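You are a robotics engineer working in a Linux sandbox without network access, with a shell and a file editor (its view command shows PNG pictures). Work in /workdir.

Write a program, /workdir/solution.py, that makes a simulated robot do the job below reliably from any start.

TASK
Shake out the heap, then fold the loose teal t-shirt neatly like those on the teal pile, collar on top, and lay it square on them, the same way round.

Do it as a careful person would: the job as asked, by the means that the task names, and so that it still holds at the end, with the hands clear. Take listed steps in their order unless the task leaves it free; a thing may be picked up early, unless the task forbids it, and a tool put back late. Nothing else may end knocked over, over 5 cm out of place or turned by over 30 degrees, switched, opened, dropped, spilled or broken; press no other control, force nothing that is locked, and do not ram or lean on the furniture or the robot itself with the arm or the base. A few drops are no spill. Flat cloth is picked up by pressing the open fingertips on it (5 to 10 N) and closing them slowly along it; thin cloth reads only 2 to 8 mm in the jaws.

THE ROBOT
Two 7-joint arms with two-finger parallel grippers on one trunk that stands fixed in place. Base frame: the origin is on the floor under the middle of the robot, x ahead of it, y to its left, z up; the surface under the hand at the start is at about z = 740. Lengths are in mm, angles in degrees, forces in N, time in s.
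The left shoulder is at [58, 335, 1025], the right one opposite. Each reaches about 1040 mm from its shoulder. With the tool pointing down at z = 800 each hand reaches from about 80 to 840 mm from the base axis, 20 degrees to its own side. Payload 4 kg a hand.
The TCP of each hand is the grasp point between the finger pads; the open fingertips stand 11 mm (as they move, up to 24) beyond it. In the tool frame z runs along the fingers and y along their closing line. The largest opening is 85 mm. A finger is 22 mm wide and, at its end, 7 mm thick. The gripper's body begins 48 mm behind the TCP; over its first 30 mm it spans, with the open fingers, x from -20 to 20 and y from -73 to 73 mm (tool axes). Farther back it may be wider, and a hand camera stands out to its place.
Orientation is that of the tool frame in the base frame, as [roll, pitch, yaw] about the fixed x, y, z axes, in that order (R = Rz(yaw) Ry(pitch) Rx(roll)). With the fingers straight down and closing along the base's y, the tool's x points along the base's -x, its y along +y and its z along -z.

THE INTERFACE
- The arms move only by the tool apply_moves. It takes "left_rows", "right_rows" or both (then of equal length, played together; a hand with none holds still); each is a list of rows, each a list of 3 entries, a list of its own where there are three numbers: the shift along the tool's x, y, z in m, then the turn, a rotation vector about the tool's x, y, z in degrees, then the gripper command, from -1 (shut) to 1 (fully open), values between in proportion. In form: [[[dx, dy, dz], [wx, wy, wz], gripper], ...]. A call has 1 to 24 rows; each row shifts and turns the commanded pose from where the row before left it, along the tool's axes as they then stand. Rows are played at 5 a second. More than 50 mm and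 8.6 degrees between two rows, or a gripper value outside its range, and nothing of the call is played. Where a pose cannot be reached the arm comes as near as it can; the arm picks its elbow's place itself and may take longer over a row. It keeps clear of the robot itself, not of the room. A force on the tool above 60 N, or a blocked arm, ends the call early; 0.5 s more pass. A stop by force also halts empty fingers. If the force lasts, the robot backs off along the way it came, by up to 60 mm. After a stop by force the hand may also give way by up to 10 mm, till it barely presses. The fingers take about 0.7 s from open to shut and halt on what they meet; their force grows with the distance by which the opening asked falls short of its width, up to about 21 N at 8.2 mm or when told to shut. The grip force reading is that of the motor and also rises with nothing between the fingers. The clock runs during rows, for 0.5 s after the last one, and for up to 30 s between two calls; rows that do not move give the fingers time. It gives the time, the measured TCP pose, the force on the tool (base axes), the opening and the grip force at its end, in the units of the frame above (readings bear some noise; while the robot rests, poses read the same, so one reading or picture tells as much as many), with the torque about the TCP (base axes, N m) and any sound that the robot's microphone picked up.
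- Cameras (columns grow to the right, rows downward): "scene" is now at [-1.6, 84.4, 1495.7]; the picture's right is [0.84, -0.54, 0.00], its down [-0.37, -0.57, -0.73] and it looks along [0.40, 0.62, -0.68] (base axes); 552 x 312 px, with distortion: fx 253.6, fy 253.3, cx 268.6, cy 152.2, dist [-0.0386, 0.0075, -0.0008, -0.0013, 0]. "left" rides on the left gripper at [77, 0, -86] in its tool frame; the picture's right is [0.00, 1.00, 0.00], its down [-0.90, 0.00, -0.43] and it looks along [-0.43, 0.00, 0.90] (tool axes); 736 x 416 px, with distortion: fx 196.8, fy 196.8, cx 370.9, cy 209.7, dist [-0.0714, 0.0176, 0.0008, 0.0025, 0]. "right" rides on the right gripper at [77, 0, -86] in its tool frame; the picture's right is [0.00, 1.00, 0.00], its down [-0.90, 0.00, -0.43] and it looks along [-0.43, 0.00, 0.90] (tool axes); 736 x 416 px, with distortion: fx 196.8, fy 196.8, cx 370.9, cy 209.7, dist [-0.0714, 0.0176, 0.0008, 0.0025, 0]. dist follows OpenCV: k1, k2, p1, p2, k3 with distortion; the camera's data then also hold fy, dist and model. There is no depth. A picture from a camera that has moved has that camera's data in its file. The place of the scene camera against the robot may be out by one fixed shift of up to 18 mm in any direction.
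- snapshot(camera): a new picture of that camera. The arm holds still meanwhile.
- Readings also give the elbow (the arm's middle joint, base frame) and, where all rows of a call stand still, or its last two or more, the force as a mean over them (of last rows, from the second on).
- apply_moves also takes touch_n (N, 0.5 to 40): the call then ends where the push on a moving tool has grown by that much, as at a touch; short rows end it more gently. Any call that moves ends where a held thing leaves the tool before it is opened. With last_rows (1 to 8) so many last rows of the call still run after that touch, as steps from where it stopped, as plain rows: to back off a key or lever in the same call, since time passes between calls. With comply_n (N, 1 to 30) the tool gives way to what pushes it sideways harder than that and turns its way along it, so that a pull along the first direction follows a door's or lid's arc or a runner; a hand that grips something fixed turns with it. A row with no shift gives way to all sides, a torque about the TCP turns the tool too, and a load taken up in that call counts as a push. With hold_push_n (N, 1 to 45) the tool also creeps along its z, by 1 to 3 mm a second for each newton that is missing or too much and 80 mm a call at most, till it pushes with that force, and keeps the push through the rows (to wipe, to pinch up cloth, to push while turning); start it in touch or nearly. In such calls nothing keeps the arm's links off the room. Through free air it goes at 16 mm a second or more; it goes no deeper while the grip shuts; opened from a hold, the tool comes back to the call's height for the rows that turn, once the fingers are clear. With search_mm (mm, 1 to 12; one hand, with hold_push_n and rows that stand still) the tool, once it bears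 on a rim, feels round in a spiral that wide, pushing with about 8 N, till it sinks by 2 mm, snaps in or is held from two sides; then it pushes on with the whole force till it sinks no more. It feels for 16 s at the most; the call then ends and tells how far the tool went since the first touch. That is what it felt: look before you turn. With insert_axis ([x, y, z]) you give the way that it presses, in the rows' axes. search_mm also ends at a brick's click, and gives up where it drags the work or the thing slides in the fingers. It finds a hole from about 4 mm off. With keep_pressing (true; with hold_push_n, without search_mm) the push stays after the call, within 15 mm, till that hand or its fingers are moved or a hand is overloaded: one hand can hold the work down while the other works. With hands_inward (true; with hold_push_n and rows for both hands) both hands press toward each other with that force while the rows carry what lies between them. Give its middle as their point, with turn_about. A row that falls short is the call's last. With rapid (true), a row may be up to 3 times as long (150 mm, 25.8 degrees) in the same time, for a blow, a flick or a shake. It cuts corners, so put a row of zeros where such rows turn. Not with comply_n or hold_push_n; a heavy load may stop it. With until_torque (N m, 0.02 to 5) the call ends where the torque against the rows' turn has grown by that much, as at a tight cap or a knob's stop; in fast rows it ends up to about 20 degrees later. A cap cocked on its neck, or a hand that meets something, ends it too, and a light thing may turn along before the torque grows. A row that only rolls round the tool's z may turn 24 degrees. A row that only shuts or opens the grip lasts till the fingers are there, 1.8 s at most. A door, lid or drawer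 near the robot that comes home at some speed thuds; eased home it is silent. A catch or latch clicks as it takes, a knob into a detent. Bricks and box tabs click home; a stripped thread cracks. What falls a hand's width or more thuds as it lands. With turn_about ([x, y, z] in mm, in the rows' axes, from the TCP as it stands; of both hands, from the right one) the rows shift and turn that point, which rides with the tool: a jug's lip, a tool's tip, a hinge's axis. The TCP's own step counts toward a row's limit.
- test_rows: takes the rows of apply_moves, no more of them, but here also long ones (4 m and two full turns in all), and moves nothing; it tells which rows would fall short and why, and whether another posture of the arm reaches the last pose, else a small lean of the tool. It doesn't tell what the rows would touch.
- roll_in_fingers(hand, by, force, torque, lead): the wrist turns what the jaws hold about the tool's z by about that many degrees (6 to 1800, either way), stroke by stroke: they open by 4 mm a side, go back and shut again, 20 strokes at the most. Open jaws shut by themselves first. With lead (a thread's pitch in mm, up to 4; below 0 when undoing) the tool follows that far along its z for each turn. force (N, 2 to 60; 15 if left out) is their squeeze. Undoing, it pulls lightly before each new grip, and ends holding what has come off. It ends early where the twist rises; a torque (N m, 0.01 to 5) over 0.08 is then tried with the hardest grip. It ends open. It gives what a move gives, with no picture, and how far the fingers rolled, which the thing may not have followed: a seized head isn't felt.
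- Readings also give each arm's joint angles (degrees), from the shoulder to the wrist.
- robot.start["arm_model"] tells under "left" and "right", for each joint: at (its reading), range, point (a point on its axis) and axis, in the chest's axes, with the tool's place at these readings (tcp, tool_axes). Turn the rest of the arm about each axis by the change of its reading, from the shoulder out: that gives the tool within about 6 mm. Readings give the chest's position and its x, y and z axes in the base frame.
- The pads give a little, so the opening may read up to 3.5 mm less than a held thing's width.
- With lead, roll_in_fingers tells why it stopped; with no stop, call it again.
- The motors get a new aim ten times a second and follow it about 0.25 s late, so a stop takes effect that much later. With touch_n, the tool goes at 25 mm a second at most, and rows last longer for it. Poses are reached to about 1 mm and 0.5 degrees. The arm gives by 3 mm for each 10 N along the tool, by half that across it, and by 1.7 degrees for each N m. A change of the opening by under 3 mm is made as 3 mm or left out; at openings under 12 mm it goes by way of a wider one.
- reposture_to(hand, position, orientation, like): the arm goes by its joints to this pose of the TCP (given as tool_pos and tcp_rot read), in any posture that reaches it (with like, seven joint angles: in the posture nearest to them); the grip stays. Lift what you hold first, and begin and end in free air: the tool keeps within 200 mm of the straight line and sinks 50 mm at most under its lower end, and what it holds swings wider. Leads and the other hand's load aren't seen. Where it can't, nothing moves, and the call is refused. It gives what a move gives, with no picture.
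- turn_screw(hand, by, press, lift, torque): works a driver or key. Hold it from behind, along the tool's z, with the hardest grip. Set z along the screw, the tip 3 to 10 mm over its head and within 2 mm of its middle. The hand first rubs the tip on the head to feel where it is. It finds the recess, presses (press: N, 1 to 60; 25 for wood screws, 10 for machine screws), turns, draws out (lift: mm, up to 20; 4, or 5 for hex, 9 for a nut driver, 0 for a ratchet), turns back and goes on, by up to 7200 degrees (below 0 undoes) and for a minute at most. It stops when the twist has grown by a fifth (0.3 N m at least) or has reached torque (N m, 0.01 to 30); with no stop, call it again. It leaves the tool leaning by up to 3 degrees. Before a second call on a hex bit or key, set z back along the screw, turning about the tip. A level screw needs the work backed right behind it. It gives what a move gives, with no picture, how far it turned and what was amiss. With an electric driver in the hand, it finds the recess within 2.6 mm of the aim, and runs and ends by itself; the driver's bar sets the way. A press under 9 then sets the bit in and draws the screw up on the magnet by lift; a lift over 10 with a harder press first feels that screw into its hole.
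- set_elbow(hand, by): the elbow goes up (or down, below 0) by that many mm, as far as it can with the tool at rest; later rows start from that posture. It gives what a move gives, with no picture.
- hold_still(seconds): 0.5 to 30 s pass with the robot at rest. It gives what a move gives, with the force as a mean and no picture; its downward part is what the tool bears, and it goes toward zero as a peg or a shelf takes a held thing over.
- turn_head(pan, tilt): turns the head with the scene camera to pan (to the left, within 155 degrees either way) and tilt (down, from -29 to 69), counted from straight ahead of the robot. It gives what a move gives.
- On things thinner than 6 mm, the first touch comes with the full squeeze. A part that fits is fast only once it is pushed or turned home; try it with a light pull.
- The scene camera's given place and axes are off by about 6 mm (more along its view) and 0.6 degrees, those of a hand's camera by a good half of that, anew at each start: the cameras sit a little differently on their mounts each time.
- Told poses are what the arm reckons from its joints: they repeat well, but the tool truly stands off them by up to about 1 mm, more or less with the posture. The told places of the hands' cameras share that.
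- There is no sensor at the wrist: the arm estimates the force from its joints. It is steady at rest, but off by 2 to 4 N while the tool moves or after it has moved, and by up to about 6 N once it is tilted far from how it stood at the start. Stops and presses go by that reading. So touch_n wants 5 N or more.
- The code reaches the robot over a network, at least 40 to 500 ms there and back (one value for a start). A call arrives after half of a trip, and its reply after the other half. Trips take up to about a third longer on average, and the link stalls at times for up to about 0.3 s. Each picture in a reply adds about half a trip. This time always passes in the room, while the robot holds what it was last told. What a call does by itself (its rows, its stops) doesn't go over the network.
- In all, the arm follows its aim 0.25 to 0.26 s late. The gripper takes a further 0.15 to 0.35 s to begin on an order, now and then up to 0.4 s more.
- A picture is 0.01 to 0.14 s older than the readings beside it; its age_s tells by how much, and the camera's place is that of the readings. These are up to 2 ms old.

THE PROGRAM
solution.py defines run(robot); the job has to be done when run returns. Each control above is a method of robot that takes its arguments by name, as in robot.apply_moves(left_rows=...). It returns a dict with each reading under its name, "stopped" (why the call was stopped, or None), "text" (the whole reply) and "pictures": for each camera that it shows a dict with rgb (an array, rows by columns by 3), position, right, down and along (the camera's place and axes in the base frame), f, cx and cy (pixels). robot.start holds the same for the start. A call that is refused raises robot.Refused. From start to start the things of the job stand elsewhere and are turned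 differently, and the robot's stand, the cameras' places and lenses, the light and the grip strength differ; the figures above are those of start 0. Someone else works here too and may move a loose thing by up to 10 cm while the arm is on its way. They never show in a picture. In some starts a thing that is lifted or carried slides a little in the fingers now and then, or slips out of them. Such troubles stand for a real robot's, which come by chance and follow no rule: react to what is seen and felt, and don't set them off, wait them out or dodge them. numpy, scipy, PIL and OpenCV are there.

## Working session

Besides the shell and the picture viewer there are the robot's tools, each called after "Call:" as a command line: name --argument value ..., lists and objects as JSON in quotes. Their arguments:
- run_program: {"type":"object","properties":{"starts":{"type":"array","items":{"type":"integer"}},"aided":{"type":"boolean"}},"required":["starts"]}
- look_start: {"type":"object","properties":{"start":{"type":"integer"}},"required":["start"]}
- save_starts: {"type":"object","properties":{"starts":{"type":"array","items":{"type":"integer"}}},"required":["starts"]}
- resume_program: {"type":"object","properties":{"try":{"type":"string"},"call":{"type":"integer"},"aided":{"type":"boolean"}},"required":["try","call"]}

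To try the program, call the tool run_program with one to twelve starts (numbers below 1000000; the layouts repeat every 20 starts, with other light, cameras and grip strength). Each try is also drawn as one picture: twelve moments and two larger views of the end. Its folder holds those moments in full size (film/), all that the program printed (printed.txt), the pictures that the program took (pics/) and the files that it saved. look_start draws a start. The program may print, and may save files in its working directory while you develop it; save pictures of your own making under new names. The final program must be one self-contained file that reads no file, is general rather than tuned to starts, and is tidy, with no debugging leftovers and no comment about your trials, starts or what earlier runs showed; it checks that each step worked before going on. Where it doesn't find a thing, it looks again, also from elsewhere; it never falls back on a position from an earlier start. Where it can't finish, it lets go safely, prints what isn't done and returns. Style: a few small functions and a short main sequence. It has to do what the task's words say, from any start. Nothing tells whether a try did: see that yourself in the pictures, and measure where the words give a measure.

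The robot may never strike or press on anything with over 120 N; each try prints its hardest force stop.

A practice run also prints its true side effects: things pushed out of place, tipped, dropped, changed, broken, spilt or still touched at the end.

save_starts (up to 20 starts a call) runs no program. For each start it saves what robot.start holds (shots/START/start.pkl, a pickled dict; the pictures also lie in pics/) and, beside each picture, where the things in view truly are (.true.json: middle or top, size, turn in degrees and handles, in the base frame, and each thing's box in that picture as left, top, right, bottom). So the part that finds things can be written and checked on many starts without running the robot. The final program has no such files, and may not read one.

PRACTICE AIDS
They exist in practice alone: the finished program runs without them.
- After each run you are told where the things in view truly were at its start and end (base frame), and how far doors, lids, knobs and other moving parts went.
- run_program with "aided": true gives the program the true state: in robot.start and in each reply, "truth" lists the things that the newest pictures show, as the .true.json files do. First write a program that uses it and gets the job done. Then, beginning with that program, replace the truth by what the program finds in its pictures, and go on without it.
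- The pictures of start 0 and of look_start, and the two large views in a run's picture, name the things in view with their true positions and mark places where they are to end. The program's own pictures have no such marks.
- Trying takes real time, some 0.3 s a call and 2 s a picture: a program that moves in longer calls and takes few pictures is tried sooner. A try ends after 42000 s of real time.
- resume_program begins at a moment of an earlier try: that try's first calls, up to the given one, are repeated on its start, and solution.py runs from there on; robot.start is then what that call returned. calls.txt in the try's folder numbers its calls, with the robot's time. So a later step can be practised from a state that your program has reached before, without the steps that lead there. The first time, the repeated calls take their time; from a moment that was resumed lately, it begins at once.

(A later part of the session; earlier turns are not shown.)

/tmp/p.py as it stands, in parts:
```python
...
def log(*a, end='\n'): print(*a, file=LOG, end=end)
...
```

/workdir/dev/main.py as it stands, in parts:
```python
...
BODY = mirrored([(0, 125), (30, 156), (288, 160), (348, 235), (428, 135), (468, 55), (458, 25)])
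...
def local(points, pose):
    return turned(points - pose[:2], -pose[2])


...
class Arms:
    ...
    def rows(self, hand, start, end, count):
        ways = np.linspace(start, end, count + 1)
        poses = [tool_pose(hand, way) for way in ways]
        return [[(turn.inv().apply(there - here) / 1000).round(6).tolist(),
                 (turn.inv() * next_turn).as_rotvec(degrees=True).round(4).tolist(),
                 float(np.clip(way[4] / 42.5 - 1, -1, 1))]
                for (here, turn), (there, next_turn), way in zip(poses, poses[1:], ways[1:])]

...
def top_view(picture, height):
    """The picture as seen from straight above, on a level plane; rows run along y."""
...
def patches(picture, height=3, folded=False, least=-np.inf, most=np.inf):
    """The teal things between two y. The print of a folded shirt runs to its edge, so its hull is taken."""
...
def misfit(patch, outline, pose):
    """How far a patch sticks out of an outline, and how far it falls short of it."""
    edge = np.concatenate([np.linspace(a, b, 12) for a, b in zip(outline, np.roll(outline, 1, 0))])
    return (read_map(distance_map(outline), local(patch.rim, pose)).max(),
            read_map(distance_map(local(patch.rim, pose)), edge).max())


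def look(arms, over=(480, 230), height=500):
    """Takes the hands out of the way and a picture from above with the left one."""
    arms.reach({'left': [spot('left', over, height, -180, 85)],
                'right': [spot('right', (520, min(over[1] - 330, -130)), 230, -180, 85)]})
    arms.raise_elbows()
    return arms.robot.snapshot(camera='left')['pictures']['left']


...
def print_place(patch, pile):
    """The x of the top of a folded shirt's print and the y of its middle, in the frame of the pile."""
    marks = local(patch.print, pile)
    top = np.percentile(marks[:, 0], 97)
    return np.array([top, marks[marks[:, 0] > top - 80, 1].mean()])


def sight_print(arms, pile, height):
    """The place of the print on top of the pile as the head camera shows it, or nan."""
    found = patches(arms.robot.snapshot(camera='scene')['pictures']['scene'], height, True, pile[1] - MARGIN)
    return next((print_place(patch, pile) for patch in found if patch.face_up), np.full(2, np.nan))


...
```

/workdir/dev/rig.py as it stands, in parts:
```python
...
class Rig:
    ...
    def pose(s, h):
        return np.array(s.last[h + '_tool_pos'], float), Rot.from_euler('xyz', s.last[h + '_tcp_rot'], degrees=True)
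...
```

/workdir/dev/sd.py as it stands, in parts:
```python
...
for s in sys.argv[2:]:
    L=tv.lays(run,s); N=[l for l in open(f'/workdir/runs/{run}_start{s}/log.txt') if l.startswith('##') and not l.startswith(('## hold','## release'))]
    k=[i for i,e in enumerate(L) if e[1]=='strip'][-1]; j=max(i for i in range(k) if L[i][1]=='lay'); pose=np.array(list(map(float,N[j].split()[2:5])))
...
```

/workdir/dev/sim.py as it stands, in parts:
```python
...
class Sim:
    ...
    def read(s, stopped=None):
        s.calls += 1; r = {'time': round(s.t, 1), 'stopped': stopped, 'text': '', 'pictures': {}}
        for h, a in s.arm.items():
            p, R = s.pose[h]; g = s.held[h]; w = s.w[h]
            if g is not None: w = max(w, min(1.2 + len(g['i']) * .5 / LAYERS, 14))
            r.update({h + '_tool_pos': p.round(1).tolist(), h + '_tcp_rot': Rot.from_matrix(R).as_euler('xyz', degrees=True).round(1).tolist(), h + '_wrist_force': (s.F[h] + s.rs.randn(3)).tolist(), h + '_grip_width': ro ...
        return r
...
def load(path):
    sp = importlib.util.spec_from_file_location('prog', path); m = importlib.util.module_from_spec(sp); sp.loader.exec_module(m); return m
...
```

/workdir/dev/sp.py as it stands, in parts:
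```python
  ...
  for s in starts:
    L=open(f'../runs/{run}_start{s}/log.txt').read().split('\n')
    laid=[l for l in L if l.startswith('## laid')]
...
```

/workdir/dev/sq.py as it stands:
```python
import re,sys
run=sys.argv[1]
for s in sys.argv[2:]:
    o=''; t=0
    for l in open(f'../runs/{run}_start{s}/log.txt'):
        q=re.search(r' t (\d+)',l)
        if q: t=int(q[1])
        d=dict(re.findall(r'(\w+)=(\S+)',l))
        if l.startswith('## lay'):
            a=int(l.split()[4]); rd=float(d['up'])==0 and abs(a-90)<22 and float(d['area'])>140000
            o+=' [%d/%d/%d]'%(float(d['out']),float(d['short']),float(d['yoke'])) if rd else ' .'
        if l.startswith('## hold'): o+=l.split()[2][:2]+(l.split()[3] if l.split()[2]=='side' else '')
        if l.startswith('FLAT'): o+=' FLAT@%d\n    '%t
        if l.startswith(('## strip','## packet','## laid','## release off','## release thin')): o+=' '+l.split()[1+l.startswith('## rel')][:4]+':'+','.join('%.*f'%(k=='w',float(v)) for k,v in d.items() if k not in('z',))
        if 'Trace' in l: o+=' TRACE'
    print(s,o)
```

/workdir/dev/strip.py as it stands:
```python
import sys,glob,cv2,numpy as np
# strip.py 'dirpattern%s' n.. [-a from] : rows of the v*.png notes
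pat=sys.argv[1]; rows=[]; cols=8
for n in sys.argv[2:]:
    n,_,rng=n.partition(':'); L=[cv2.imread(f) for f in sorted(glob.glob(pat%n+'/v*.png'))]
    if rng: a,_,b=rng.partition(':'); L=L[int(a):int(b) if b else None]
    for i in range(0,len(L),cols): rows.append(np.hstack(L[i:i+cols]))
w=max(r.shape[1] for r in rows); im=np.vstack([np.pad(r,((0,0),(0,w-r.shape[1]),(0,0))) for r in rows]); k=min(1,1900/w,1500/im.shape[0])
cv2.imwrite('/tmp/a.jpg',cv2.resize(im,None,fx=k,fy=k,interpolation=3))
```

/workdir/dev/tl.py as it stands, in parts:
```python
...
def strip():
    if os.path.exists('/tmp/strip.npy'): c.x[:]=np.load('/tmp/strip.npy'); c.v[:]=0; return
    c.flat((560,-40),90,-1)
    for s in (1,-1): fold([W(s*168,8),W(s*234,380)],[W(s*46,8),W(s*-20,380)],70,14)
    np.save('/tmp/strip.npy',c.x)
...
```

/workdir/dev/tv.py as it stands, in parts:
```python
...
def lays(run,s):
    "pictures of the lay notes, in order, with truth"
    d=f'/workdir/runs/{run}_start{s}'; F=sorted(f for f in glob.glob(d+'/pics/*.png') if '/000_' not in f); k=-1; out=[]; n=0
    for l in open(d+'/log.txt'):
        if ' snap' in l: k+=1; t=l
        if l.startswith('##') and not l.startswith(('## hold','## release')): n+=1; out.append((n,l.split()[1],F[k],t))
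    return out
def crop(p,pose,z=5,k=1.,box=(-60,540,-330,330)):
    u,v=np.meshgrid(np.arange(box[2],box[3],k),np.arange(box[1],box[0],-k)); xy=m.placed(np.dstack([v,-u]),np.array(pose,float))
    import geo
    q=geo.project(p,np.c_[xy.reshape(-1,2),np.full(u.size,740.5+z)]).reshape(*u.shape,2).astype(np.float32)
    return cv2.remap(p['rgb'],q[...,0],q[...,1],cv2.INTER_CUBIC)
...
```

View /tmp/a.jpg

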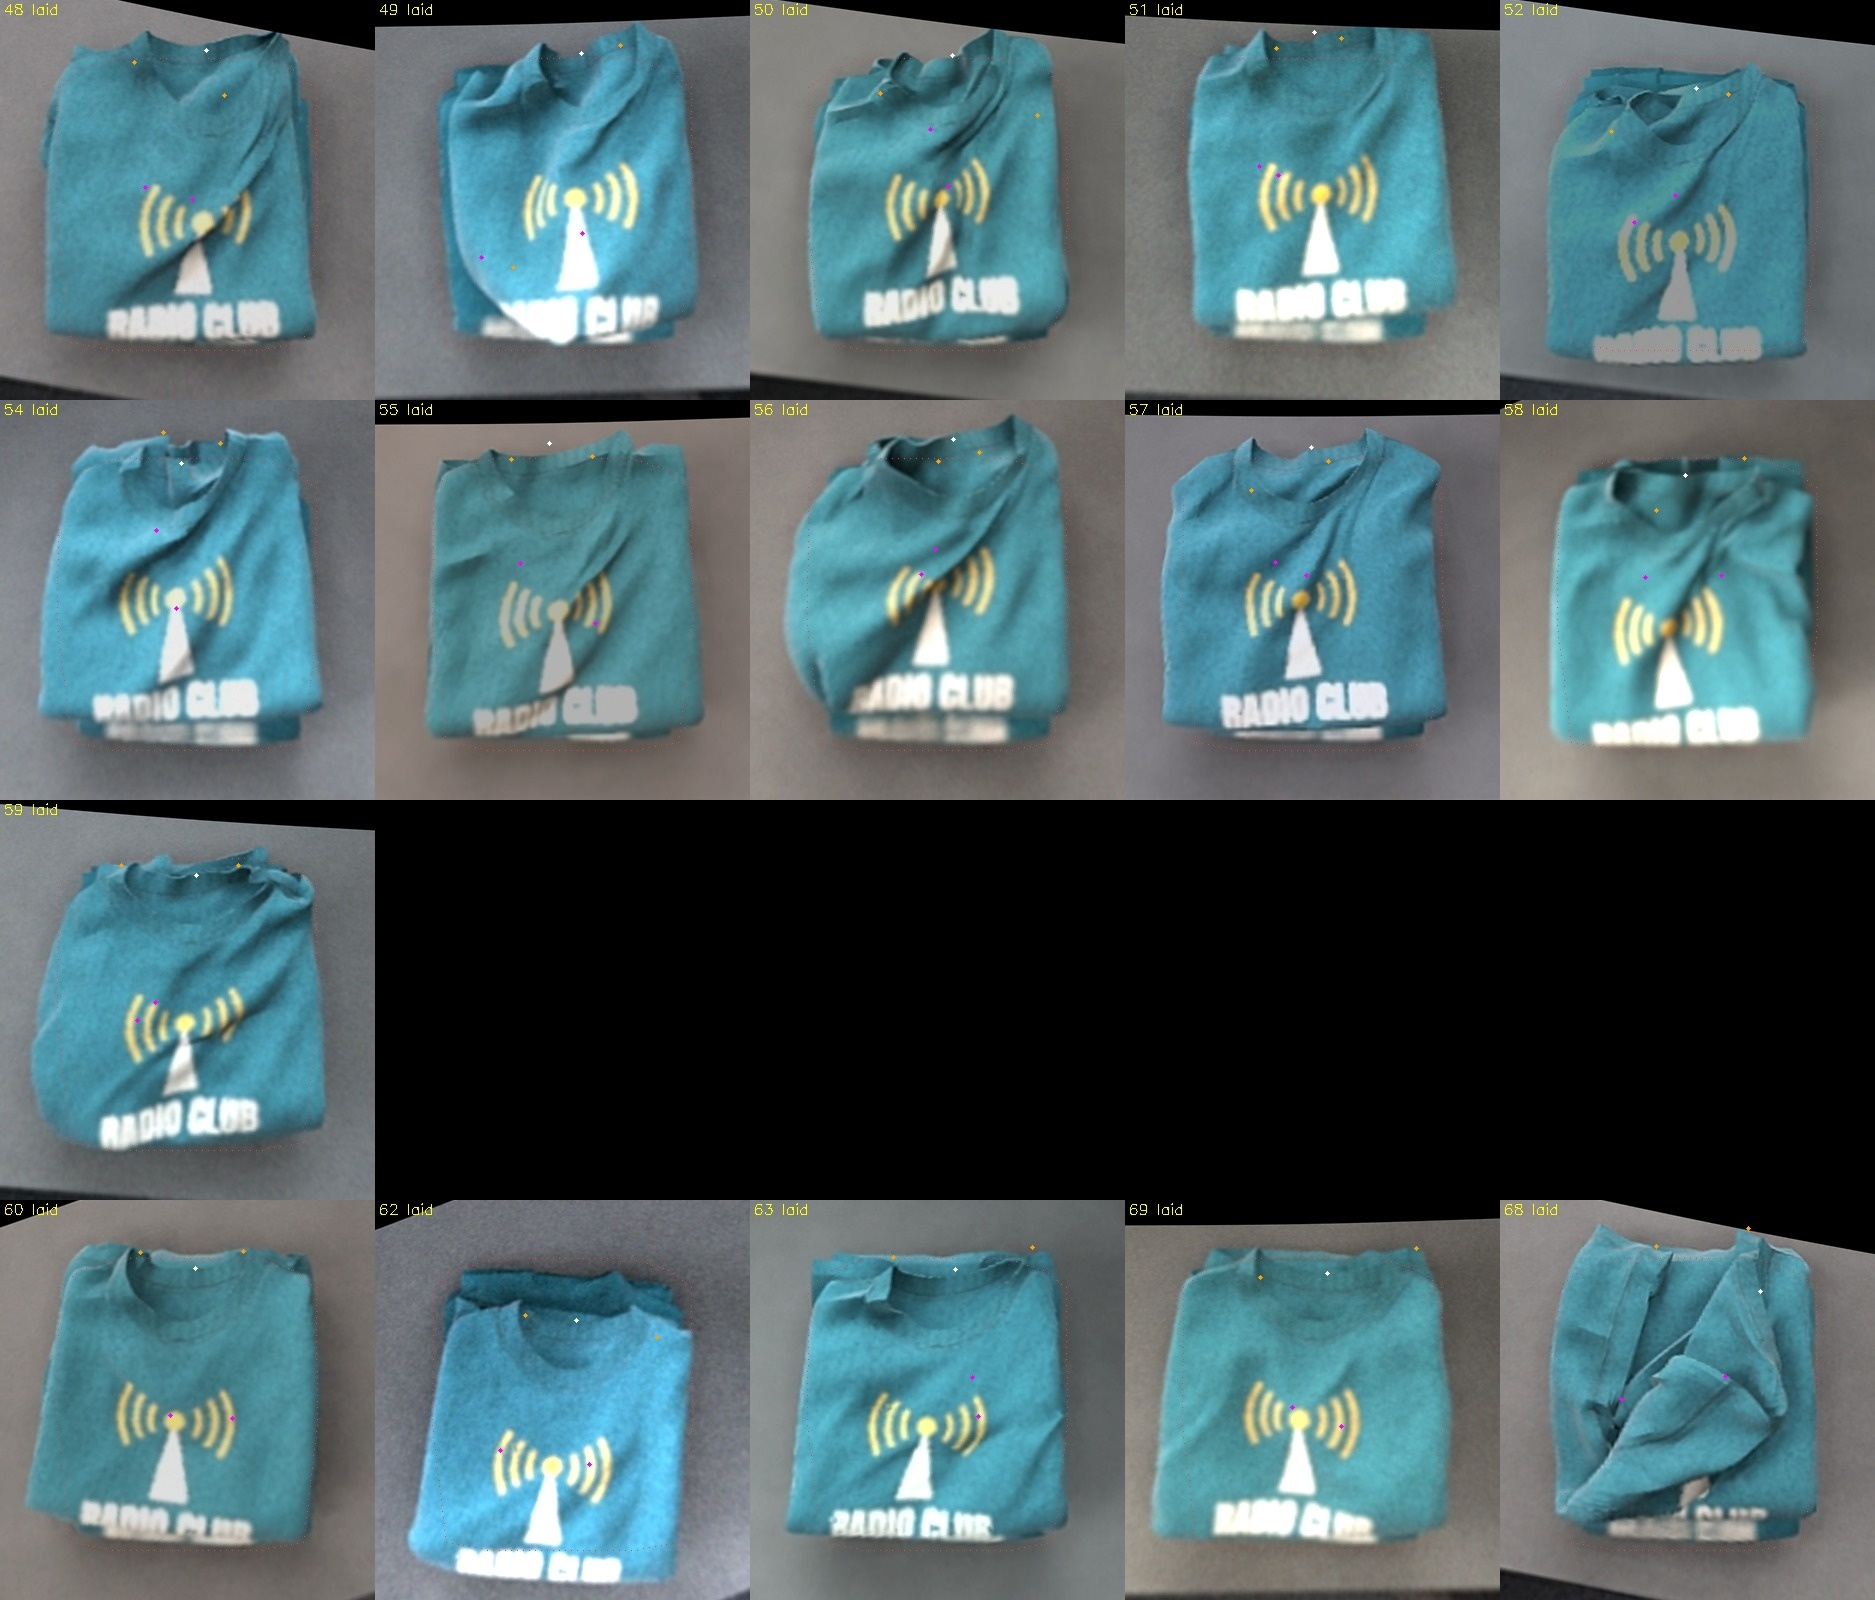

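```bash
cd /workdir/dev; cat sp.py; cat > sg.py <<'E'
# sg.py RUN starts : head-camera sightings with the print marks
import sys,re,glob,cv2,numpy as np,tv
m=tv.m; R=[]
for a in sys.argv[1:]:
    run,s=a.split(':'); d=f'/workdir/runs/{run}_start{s}'
    N=[l for l in open(d+'/log.txt') if l.startswith('## pile')]; L=open(d+'/log.txt').read()
    pile=np.array(list(map(float,re.findall(r'## pile (\S+ \S+ \S+)',L[:L.rindex('## packet')])[-1].split())))
    F=[f for f in sorted(glob.glob(d+'/pics/*scene.png')) if '/000_' not in f]
    if run=='015': F=F[:1]+F[2:]
    for i,f in enumerate(F[:2]):
        p=tv.load(f); h=m.PILE_HEIGHT+(36 if i else 0); im=tv.crop(p,pile,h,1.3,(-190,190,-150,150))
        class A: pass
        A.robot=A; A.snapshot=staticmethod(lambda camera:{'pictures':{'scene':p}})
        v=m.sight_print(A,pile,h); px=lambda q:np.int32(np.c_[150-q[:,1],190-q[:,0]]/1.3)
        for P in m.patches(p,h,True,pile[1]-m.MARGIN):
            for q in px(m.local(P.print,pile)):
                if 0<=q[1]<im.shape[0] and 0<=q[0]<im.shape[1]: im[q[1],q[0]]=255,0,0
        if np.isfinite(v[0]): cv2.circle(im,tuple(map(int,px(v[None])[0])),4,(255,255,0),1)
        cv2.putText(im,'%s %.0f %.0f'%(a,*v),(3,14),0,.5,(255,255,0)); R.append(im)
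R+=[R[0]*0]*(-len(R)%8); cv2.imwrite('/tmp/a.jpg',np.vstack([np.hstack(R[i:i+8]) for i in range(0,len(R),8)])[...,::-1],[1,92])
E
python sg.py 016:{60,62,63,66,68,69} 015:{48,49,50,51,52,54,55,56,57,58,59}
```

```text
import sys,glob,re,numpy as np,tv
m=tv.m
for run,starts in [(sys.argv[1],sys.argv[2:])]:
  for s in starts:
    L=open(f'../runs/{run}_start{s}/log.txt').read().split('\n')
    laid=[l for l in L if l.startswith('## laid')]
    if not laid: continue
    pile=np.array(list(map(float,laid[-1].split()[2:5]))); d=dict(re.findall(r'(\w+)=(\S+)',laid[-1]))
    F=sorted(glob.glob(f'../runs/{run}_start{s}/pics/*_scene.png'))[1:]
    out=[]
    for i,f in enumerate(F):
        if run=='015' and i==1: continue
        p=tv.load(f); P=[q for q in m.patches(p,41+36*(i>0),True,pile[1]-147) if q.face_up]
        if P:
            t=m.print_place(P[0],pile); mk=m.local(P[0].print,pile); out.append('%4.0f %4.0f low %4.0f rim %4.0f'%(*t,np.percentile(mk[:,0],3),m.local(P[0].rim,pile)[:,0].min()))
    i=max(j for j,l in enumerate(L) if l.startswith('## release off')); 
    tr=[l for l in L[:i] if 'truth' in l][-1]; tr2=[l for l in L[i:] if 'truth' in l][0]
    nk=lambda l:m.local(np.array(list(map(float,re.search(r'neck (\S+ \S+)',l)[1].split()))),pile).round()
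    print(s,' | '.join(out),'=> final',d['top'],d['middle'],'neck',nk(tr),nk(tr2))
```

View /tmp/a.jpg

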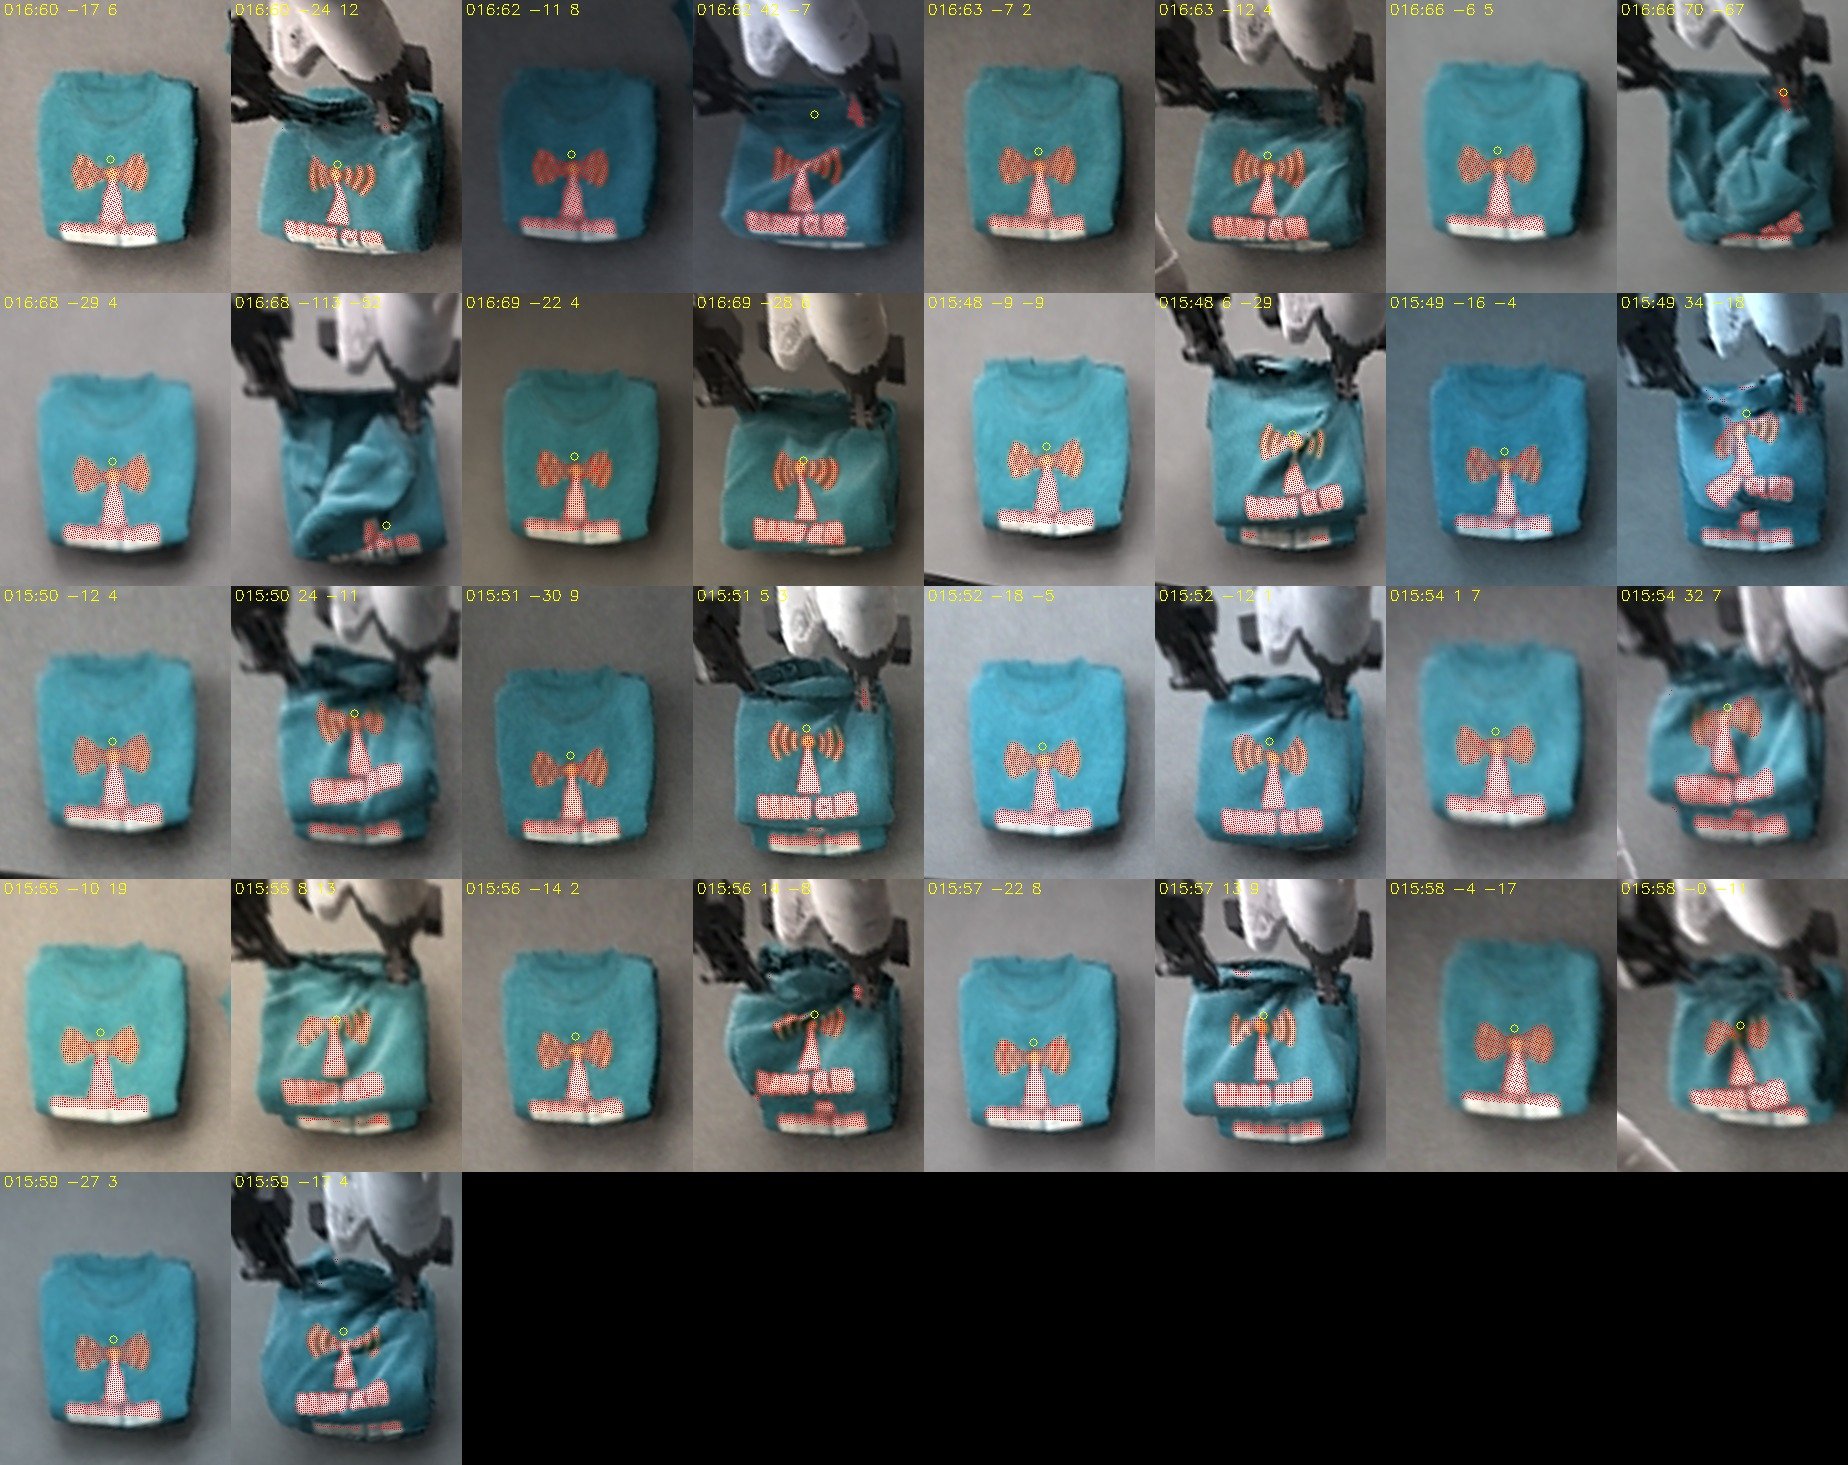

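```bash
cd /workdir/dev
cat > pw.py <<'E'
import sys,re
for a in sys.argv[1:]:
    run,s=a.split(':'); L=open(f'/workdir/runs/{run}_start{s}/log.txt').read()
    if '## packet' not in L: continue
    L=L[L.rindex('## packet'):].split('\n'); o=a+' '
    for l in L:
        if l.startswith('## release off') or l.startswith('## laid'): break
        A=re.findall(r'\| ([LR]) (\S+) (\S+) (\S+) F (\S+) (\S+) (\S+) w (\S+)',l)
        n=l.split()[1] if l.startswith('c') else ''
        if len(A)==1 and n=='7': o+=' %s z%d F%s,%s w%s'%(A[0][0],int(A[0][3])-764,A[0][5],A[0][6],A[0][7])
        if len(A)==2 and n in('1','2') and float(A[0][7])<12: o+=' [%s/%s]'%(A[0][7],A[1][7])
    print(o)
E
python pw.py 015:{48..59} 016:{60..71} 014:{36..47}
cat > /tmp/y.py <<'E'
import sys,re,glob,cv2,numpy as np
sys.path.insert(0,'/workdir/dev'); import tv
m=tv.m
def yellow(p,h,pile):
    view=m.top_view(p,h).astype(np.float32); grey=np.median(view[view.min(2)>30],axis=0)
    r,g,b=cv2.split(cv2.GaussianBlur(view*(grey.mean()/grey),(0,0),.8))
    P=[q for q in m.patches(p,h,True,pile[1]-147) if q.face_up]
    if not P: return 'none'
    ij=np.int32((P[0].print-m.CORNER)/m.CELL+.5); v=((g-b)/g)[ij[:,1],ij[:,0]]; ij2=np.int32((P[0].inside-m.CORNER)/m.CELL+.5); base=np.median(((g-b)/np.maximum(g,1))[ij2[:,1],ij2[:,0]])
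    k=v>base+.15; q=m.local(P[0].print[k],pile)
    return '%4.0f %4.0f n%4d (%4.0f %4.0f)'%(*(q.mean(0) if len(q) else (0,0)),k.sum(),*m.print_place(P[0],pile))
for a in sys.argv[1:]:
    run,s=a.split(':'); d=f'/workdir/runs/{run}_start{s}'; L=open(d+'/log.txt').read()
    pile=np.array(list(map(float,re.findall(r'## pile (\S+ \S+ \S+)',L[:L.rindex('## packet')])[-1].split())))
    F=[f for f in sorted(glob.glob(d+'/pics/*scene.png')) if '/000_' not in f]; E=tv.lays(run,s)
    k=max(i for i,e in enumerate(E) if e[1]=='packet'); pb=[e for e in E[:k] if e[1]=='pile'][-1]; la=[e for e in E if e[1]=='laid']
    print(a,yellow(tv.load(F[0]),41,pile),'>',yellow(tv.load(F[-1]),77,pile),'| wrist',yellow(tv.load(pb[2]),41,pile),'>',yellow(tv.load(la[-1][2]),55,pile) if la else '')
E
python /tmp/y.py 016:{60,62,63,66,68,69} 015:{48,49,50,51,52,54,55,56,57,58,59}
```

```text
015:48  R z8 F2,10 w11.6 L z6 F6,11 w5.4 [5.4/6.5]
015:49  R z8 F-1,14 w8.8 L z3 F6,7 w4.8 [3.6/8.0] [3.6/8.0] R z7 F0,14 w9.6 L z3 F4,5 w4.4 [4.0/8.8]
015:50  R z5 F-6,12 w8.4 L z4 F5,7 w3.6 [3.6/7.2] [3.6/7.2] R z7 F1,10 w7.2 L z4 F5,4 w5.2 [4.8/7.2]
015:51  R z6 F-3,11 w16.4 L z5 F7,11 w4.9 [4.3/7.2]
015:52  R z7 F4,9 w6.4 L z8 F6,12 w6.0 [4.8/3.6] [4.8/3.6] R z6 F6,7 w4.4 L z9 F5,12 w6.4 [4.0/4.0]
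015:54  R z7 F-2,8 w7.6 L z7 F9,12 w6.9 [5.9/7.6]
015:55  R z6 F6,11 w6.6 L z7 F6,8 w6.6 [5.5/6.2]
015:56  R z4 F-2,12 w10.9 L z3 F5,6 w3.9 [3.9/6.7] [3.9/6.7] R z4 F0,10 w7.3 L z4 F4,5 w3.6 [3.6/6.7]
015:57  R z5 F3,6 w4.3 L z6 F6,12 w6.8 [2.9/2.9] [2.9/2.9] R z6 F4,8 w6.1 L z6 F6,11 w5.8 [4.7/4.3]
015:58  R z7 F6,10 w6.9 L z5 F4,9 w4.3 [3.6/6.3] [3.6/6.3] R z8 F7,10 w7.3 L z6 F5,9 w5.9 [5.3/6.9]
015:59  R z8 F3,8 w6.9 L z7 F4,11 w5.3 [4.8/6.9]
016:60  R z8 F5,10 w5.2 L z6 F6,8 w4.0 [3.6/5.2] [3.6/5.2] R z7 F7,9 w5.2 L z6 F6,10 w7.2 [6.8/4.8]
016:62  R z8 F5,9 w7.3 L z6 F6,12 w7.3 [6.3/6.6]
016:63  R z8 F-1,11 w7.2 L z6 F7,12 w5.5 [5.3/6.5]
016:66  R z7 F0,11 w7.5 L z5 F5,8 w5.2 [5.2/6.8]
016:68  R z8 F5,4 w6.8 L z6 F7,9 w4.4 [4.4/6.0]
016:69  R z7 F5,7 w7.1 L z7 F5,7 w7.7 [6.0/6.8]
014:36  [6.5/5.9]
014:37  [2.6/3.8] [2.6/3.8] [3.8/6.1]
014:38  [4.8/6.4]
014:39  [6.1/4.9]
014:40 
014:41  [5.6/6.0]
014:42  [5.6/6.4]
014:43  [3.9/4.4] [3.9/4.4] [4.4/6.0]
014:45  [4.3/5.9]
014:47  [7.6/6.5]
016:60  -35    8 n 443 ( -17    6) >  -21    6 n 360 (  -7   13) | wrist  -30    6 n 472 ( -12    6) >  -16    9 n 349 (   3   11)
016:62  -44    9 n 654 ( -11    8) >  -83   11 n 645 (  58  -40) | wrist  -40    6 n 611 ( -10    6) >  -69   11 n 677 ( -34   10)
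016:63  -26    2 n 467 (  -7    2) >  -13    3 n 414 (   2    3) | wrist  -29    7 n 475 ( -11    7) >  -20   13 n 348 (  -5   15)
016:66  -24    6 n 473 (  -6    5) > none | wrist  -29    7 n 458 ( -10    7) > 
016:68  -47    5 n 454 ( -29    4) > -116    3 n  40 ( -84  -16) | wrist  -30    6 n 454 ( -12    5) >  -71   -5 n  14 ( 130   -2)
016:69  -42    5 n 514 ( -22    4) >  -27    3 n 388 ( -11    4) | wrist  -29    6 n 481 ( -10    7) >  -15    7 n 435 (   1    9)
015:48  -27   -8 n 441 (  -9   -9) >   -8  -12 n 221 (  12  -13) | wrist  -31    7 n 483 ( -11    6) >  -20    6 n 319 (   0    3)
015:49  -56   -4 n 765 ( -16   -4) >  -17   -3 n 380 (  35   -9) | wrist  -34    5 n 527 ( -12    5) >   -7  -21 n 458 (  18  -15)
015:50  -30    4 n 471 ( -12    4) >    2    1 n 357 (  26   -2) | wrist  -35    6 n 443 ( -16    6) >   -1    2 n 349 (  20    1)
015:51  -61   10 n 590 ( -30    9) >  -15    8 n 387 (   5    3) | wrist  -40    6 n 629 ( -10    4) >  -25   -1 n 744 (  22   -3)
015:52  -36   -5 n 449 ( -18   -5) >  -31    2 n 456 ( -12    1) | wrist  -29    5 n 434 ( -11    5) >  -34   12 n 223 ( -17    8)
015:54  -17    8 n 470 (   1    7) >   14    6 n 350 (  32    7) | wrist  -33    6 n 513 ( -11    5) >   -4    5 n 314 (  17    7)
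015:55  -27   20 n 430 ( -10   19) >   -7    3 n 196 (   8   13) | wrist  -29    8 n 447 ( -10    7) >   -9   -0 n 143 (   4    7)
015:56  -33    3 n 465 ( -14    2) >    2  -12 n 181 (  14   -8) | wrist  -30    6 n 489 ( -10    6) >    4   -2 n 300 (  22   -1)
015:57  -41    9 n 463 ( -22    8) >   -7    5 n 333 (  13    9) | wrist  -31    6 n 457 ( -12    5) >    0   12 n 321 (  16   11)
015:58  -23  -16 n 511 (  -4  -17) >  -12   -6 n 222 (  -0  -11) | wrist  -29    3 n 489 (  -9    3) >  -23   17 n 437 (  -2   16)
015:59  -51    3 n 502 ( -27    3) >  -45    9 n 361 ( -17    4) | wrist  -29    6 n 475 (  -9    6) >  -25   10 n 407 (   0    8)/tmp/y.py:9: RuntimeWarning: invalid value encountered in divide
  ij=np.int32((P[0].print-m.CORNER)/m.CELL+.5); v=((g-b)/g)[ij[:,1],ij[:,0]]; ij2=np.int32((P[0].inside-m.CORNER)/m.CELL+.5); base=np.median(((g-b)/np.maximum(g,1))[ij2[:,1],ij2[:,0]])
```

```bash
cd /workdir/dev; python sq.py 016 61 64 65 67 70 71 | cut -c1-300; python strip.py ../runs/016_start%s 61 65 67 70 71 69; python -c "
import cv2; print(cv2.imread('/tmp/a.jpg').shape)"
```

```text
61  .he .ti .en .co .co .si1 .ti .en .ti .en .co .co .ti
64  .he .ti .he .ti .en .co .si-1 .si-1 .si1 [12/28/6]si1 thin:0.0 [12/28/6]si1 thin:0.0 [12/29/4]si1 [12/61/2] FLAT@304
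     stri:10,223,145,32 thin:0.0 thin:0.0
65  .he .ti .en .co .si-1 .si1 [14/46/2]si1 [34/71/6]si1 [12/29/8]si1 [6/29/29]si1 [14/55/55]si-1 .he .si1
67  .he .ti .en .co .si-1 .si1 [22/40/15]si1 .si-1 [17/53/12]si1 [7/38/23]si-1 .si1 .he
70  .he .ti .en .ti .en .co .to .si1 .si-1 [33/47/47]si1 [14/42/42]si1 [8/54/54]si-1 .he .si1
71  .he .ti .en .si-1 .si1 [32/56/10]si1 [11/45/16]si1 [8/24/24]si1 [8/50/42]si-1 .he .to .si1
(1500, 989, 3)
```

View /tmp/a.jpg

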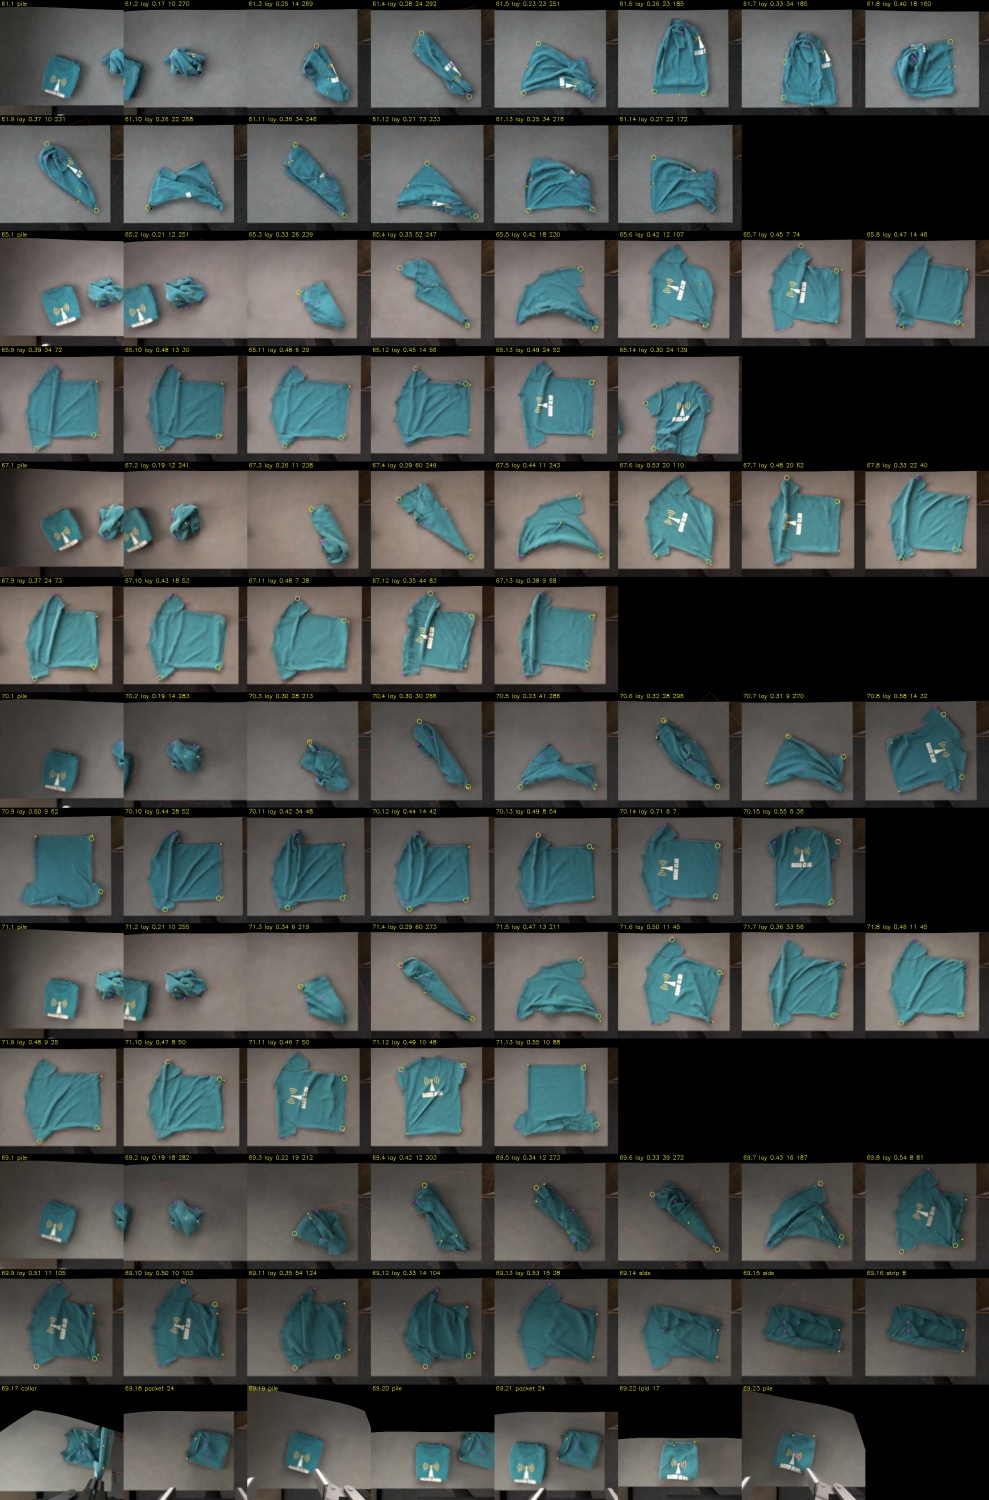

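```bash
cd /workdir/dev; cat > st3.py <<'E'
# pooled table of side-1 lays: previous holds, state before, state after (truth based length)
import sys,re,glob,numpy as np,tv,pickle,os
m=tv.m; rows=[]
for run in ('013','014','015','016'):
  for d in sorted(glob.glob(f'../runs/{run}_start*')):
    s=d.split('start')[1]; E=tv.lays(run,s); k=0; seq=[]; par=''
    for l in open(d+'/log.txt'):
        if l.startswith('##') and not l.startswith(('## hold','## release')):
            e=E[k]; k+=1
            if e[1]=='lay':
                P=max(m.patches(tv.load(e[2]),3,most=520),key=lambda q:q.area); pose=np.array(list(map(float,l.split()[2:5])))
                o,sh=m.misfit(P,m.SHIRT,pose)[0],m.misfit(P,m.BODY,pose)[1]; y=m.misfit(P,m.BODY[m.BODY[:,0]>300],pose)[1]
                q=re.search(r"truth (\[.*?\]) neck (\S+ \S+)",e[3]); c=np.array([list(map(float,x.split()))[:2] for x in eval(q[1])+[q[2]]])
                seq.append(dict(out=o,short=sh,yoke=y,area=P.area,up=P.face_up,ang=pose[2],hold='',par='',len=np.linalg.norm(c[4]-c[:2].mean(0)),id=f'{run}:{s}.{e[0]}'))
            elif e[1] in('side','smooth'): seq.append(None)
        elif l.startswith('## hold') and seq and seq[-1]: seq[-1]['hold']=' '.join(l.split()[2:4]).split(' [')[0].strip()
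        elif l.startswith('## release side') and seq and seq[-1]: seq[-1]['par']=' '.join(re.findall(r'=(\S+)',l))
        elif l.startswith(('## release thin','## release press','## smooth')) and seq and seq[-1]: seq[-1]['hold']+='X'
    rows.append(seq)
pickle.dump(rows,open('/tmp/seq.pkl','wb'))
E
python st3.py; cat > /tmp/t.py <<'E'
import pickle,collections,numpy as np
R=pickle.load(open('/tmp/seq.pkl','rb')); G=collections.defaultdict(list)
for seq in R:
    for i in range(1,len(seq)-1):
        p,a,b=seq[i-1],seq[i],seq[i+1]
        if not(p and a and b) or a['hold']!='side 1': continue
        key=p['hold']
        if key=='side 1': key+=' yoke' if a['yoke']>20 else ' hem%d'%(a['short']>45)
        G[key].append('%s(%s)%d/%d'%(b['id'][4:],a['par'].replace(' ',',') if a['par'] else '',max(b['short'],b['out']-5),b['yoke']))
for k,v in G.items(): print(k,len(v),' '.join(v),'\n')
E
python /tmp/t.py
```

```text
top 11 24.8()12/12 27.9()16/8 35.10()19/12 42.9()18/8 44.8()65/65 46.8()42/42 56.10(340,9,341)38/5 60.8(358,9,40,349)6/4 62.8(358,9,15,354)14/4 66.8(358,13,86,343)49/49 70.10(358,9,15,326)51/51 

side -1 32 25.8()66/16 26.14()29/22 28.8()28/20 31.8()37/2 32.12()15/15 34.8()84/84 35.16()45/45 35.19()45/45 36.7()73/73 37.8()60/4 38.9()35/2 45.8()58/6 47.8()21/14 48.8(340,9,302)79/79 49.8(340,3,348)74/74 50.8(357,9,291)85/85 51.7(357,3,329)55/4 52.7(340,9,331)69/69 53.8(357,9,293)53/49 57.8(357,3,330)77/-2 57.15(340,9,314)32/4 58.12(357,3,331)32/12 59.10(357,9,247)43/16 63.8(358,9,15,290)69/20 64.11(358,9,60,303)27/5 65.8(358,9,40,262)46/2 67.8(358,9,15,334)40/15 67.11(358,9,64,354)38/23 67.13(358,9,15,285)66/66 68.8(358,9,15,340)58/6 70.12(358,9,40,336)42/42 71.7(358,9,40,349)56/10 

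smooth 7 25.12()18/18 27.13()24/7 29.12()25/25 31.12()14/9 33.11()14/14 34.11()34/4 35.14()80/80 

corner 10 26.11()124/124 29.8()42/42 33.6()26/8 39.11()14/8 40.7()66/-2 41.8()13/6 43.8()52/2 54.6(340,3,365)53/53 55.7(357,9,346)31/2 61.8(358,9,15,216)159/159 

ends 1 30.6()26/26 

side 1 yoke 22 36.8()29/7 40.9()92/92 44.9()73/73 44.10()40/24 44.11()29/29 46.9()34/34 46.10()36/31 48.9(357,9,331)54/54 48.10(340,9,363)5/-2 49.9(357,9,323)32/2 50.9(357,9,334)74/4 52.8(340,9,335)45/2 54.7(340,9,341)38/6 59.12(357,3,349)38/20 63.9(358,9,60,280)83/83 63.10(358,9,60,345)39/2 63.14(358,9,15,355)38/38 65.12(358,9,15,344)59/59 66.9(358,9,60,347)8/8 69.13(358,9,60,269)37/-4 70.13(358,9,60,345)54/54 71.10(358,9,15,353)50/41 

side 1 hem0 21 36.9()26/5 38.10()43/2 38.11()10/7 45.11()31/4 47.9()26/6 49.10(357,9,358)27/5 50.11(357,3,325)36/18 51.9(340,3,332)38/4 51.10(357,9,342)14/2 54.8(357,3,341)33/4 55.8(357,9,346)6/4 56.11(340,3,340)43/8 56.12(357,9,332)23/6 58.13(357,3,346)24/5 59.11(357,3,353)43/26 63.11(358,13,86,353)34/2 63.12(358,9,40,353)35/9 63.13(358,13,64,349)29/29 65.11(358,9,64,349)29/29 67.9(358,13,64,332)71/6 68.11(358,9,64,340)18/4 

side 1 hem1 22 37.9()82/2 37.10()47/4 37.11()36/4 40.8()60/21 40.13()29/4 43.9()46/-2 43.10()35/12 45.9()83/6 45.10()35/2 50.10(340,9,344)34/9 51.8(340,3,354)42/8 52.9(357,3,350)24/4 57.9(357,9,344)50/2 57.10(357,3,356)51/2 57.11(340,3,347)54/-2 65.9(358,13,64,342)73/7 65.10(358,13,64,356)29/4 68.9(358,13,64,356)47/4 68.10(358,13,86,361)40/7 69.12(358,9,60,267)105/24 71.8(358,9,64,347)45/16 71.9(358,13,64,362)24/24 

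hem 2 40.12()50/7 44.14()14/14 

side 1X 1 64.14(358,9,40,365)60/2 

side -1X 1 69.11(358,9,15,236)121/2 
```

```bash
cd /workdir/dev
cat > vv.py <<'E'
# vv.py run:s.n .. : stored top views
import sys,cv2,numpy as np
R=[cv2.imread('/workdir/runs/%s_start%s/v%02d.png'%(a.split(':')[0],a.split(':')[1].split('.')[0],int(a.split('.')[1]))) for a in sys.argv[2:]]
R=[np.clip(r*(115/np.median(r[r.min(2)>20])),0,255).astype(np.uint8) for r in R]; n=int(sys.argv[1])
R+=[R[0]*0]*(-len(R)%n); cv2.imwrite('/tmp/a.jpg',np.vstack([np.hstack(R[i:i+n]) for i in range(0,len(R),n)]),[1,92])
E
python vv.py 6 013:24.{6,7,8} 014:44.{6,7,8} 013:27.{7,8,9} 014:46.{6,7,8} 013:35.{8,9,10} 015:56.{8,9,10} 014:42.{7,8,9} 016:66.{6,7,8} 016:60.{6,7,8} 016:70.{8,9,10} 016:62.{6,7,8} 014:44.{12,13,14}
```

```text
(no output)
```

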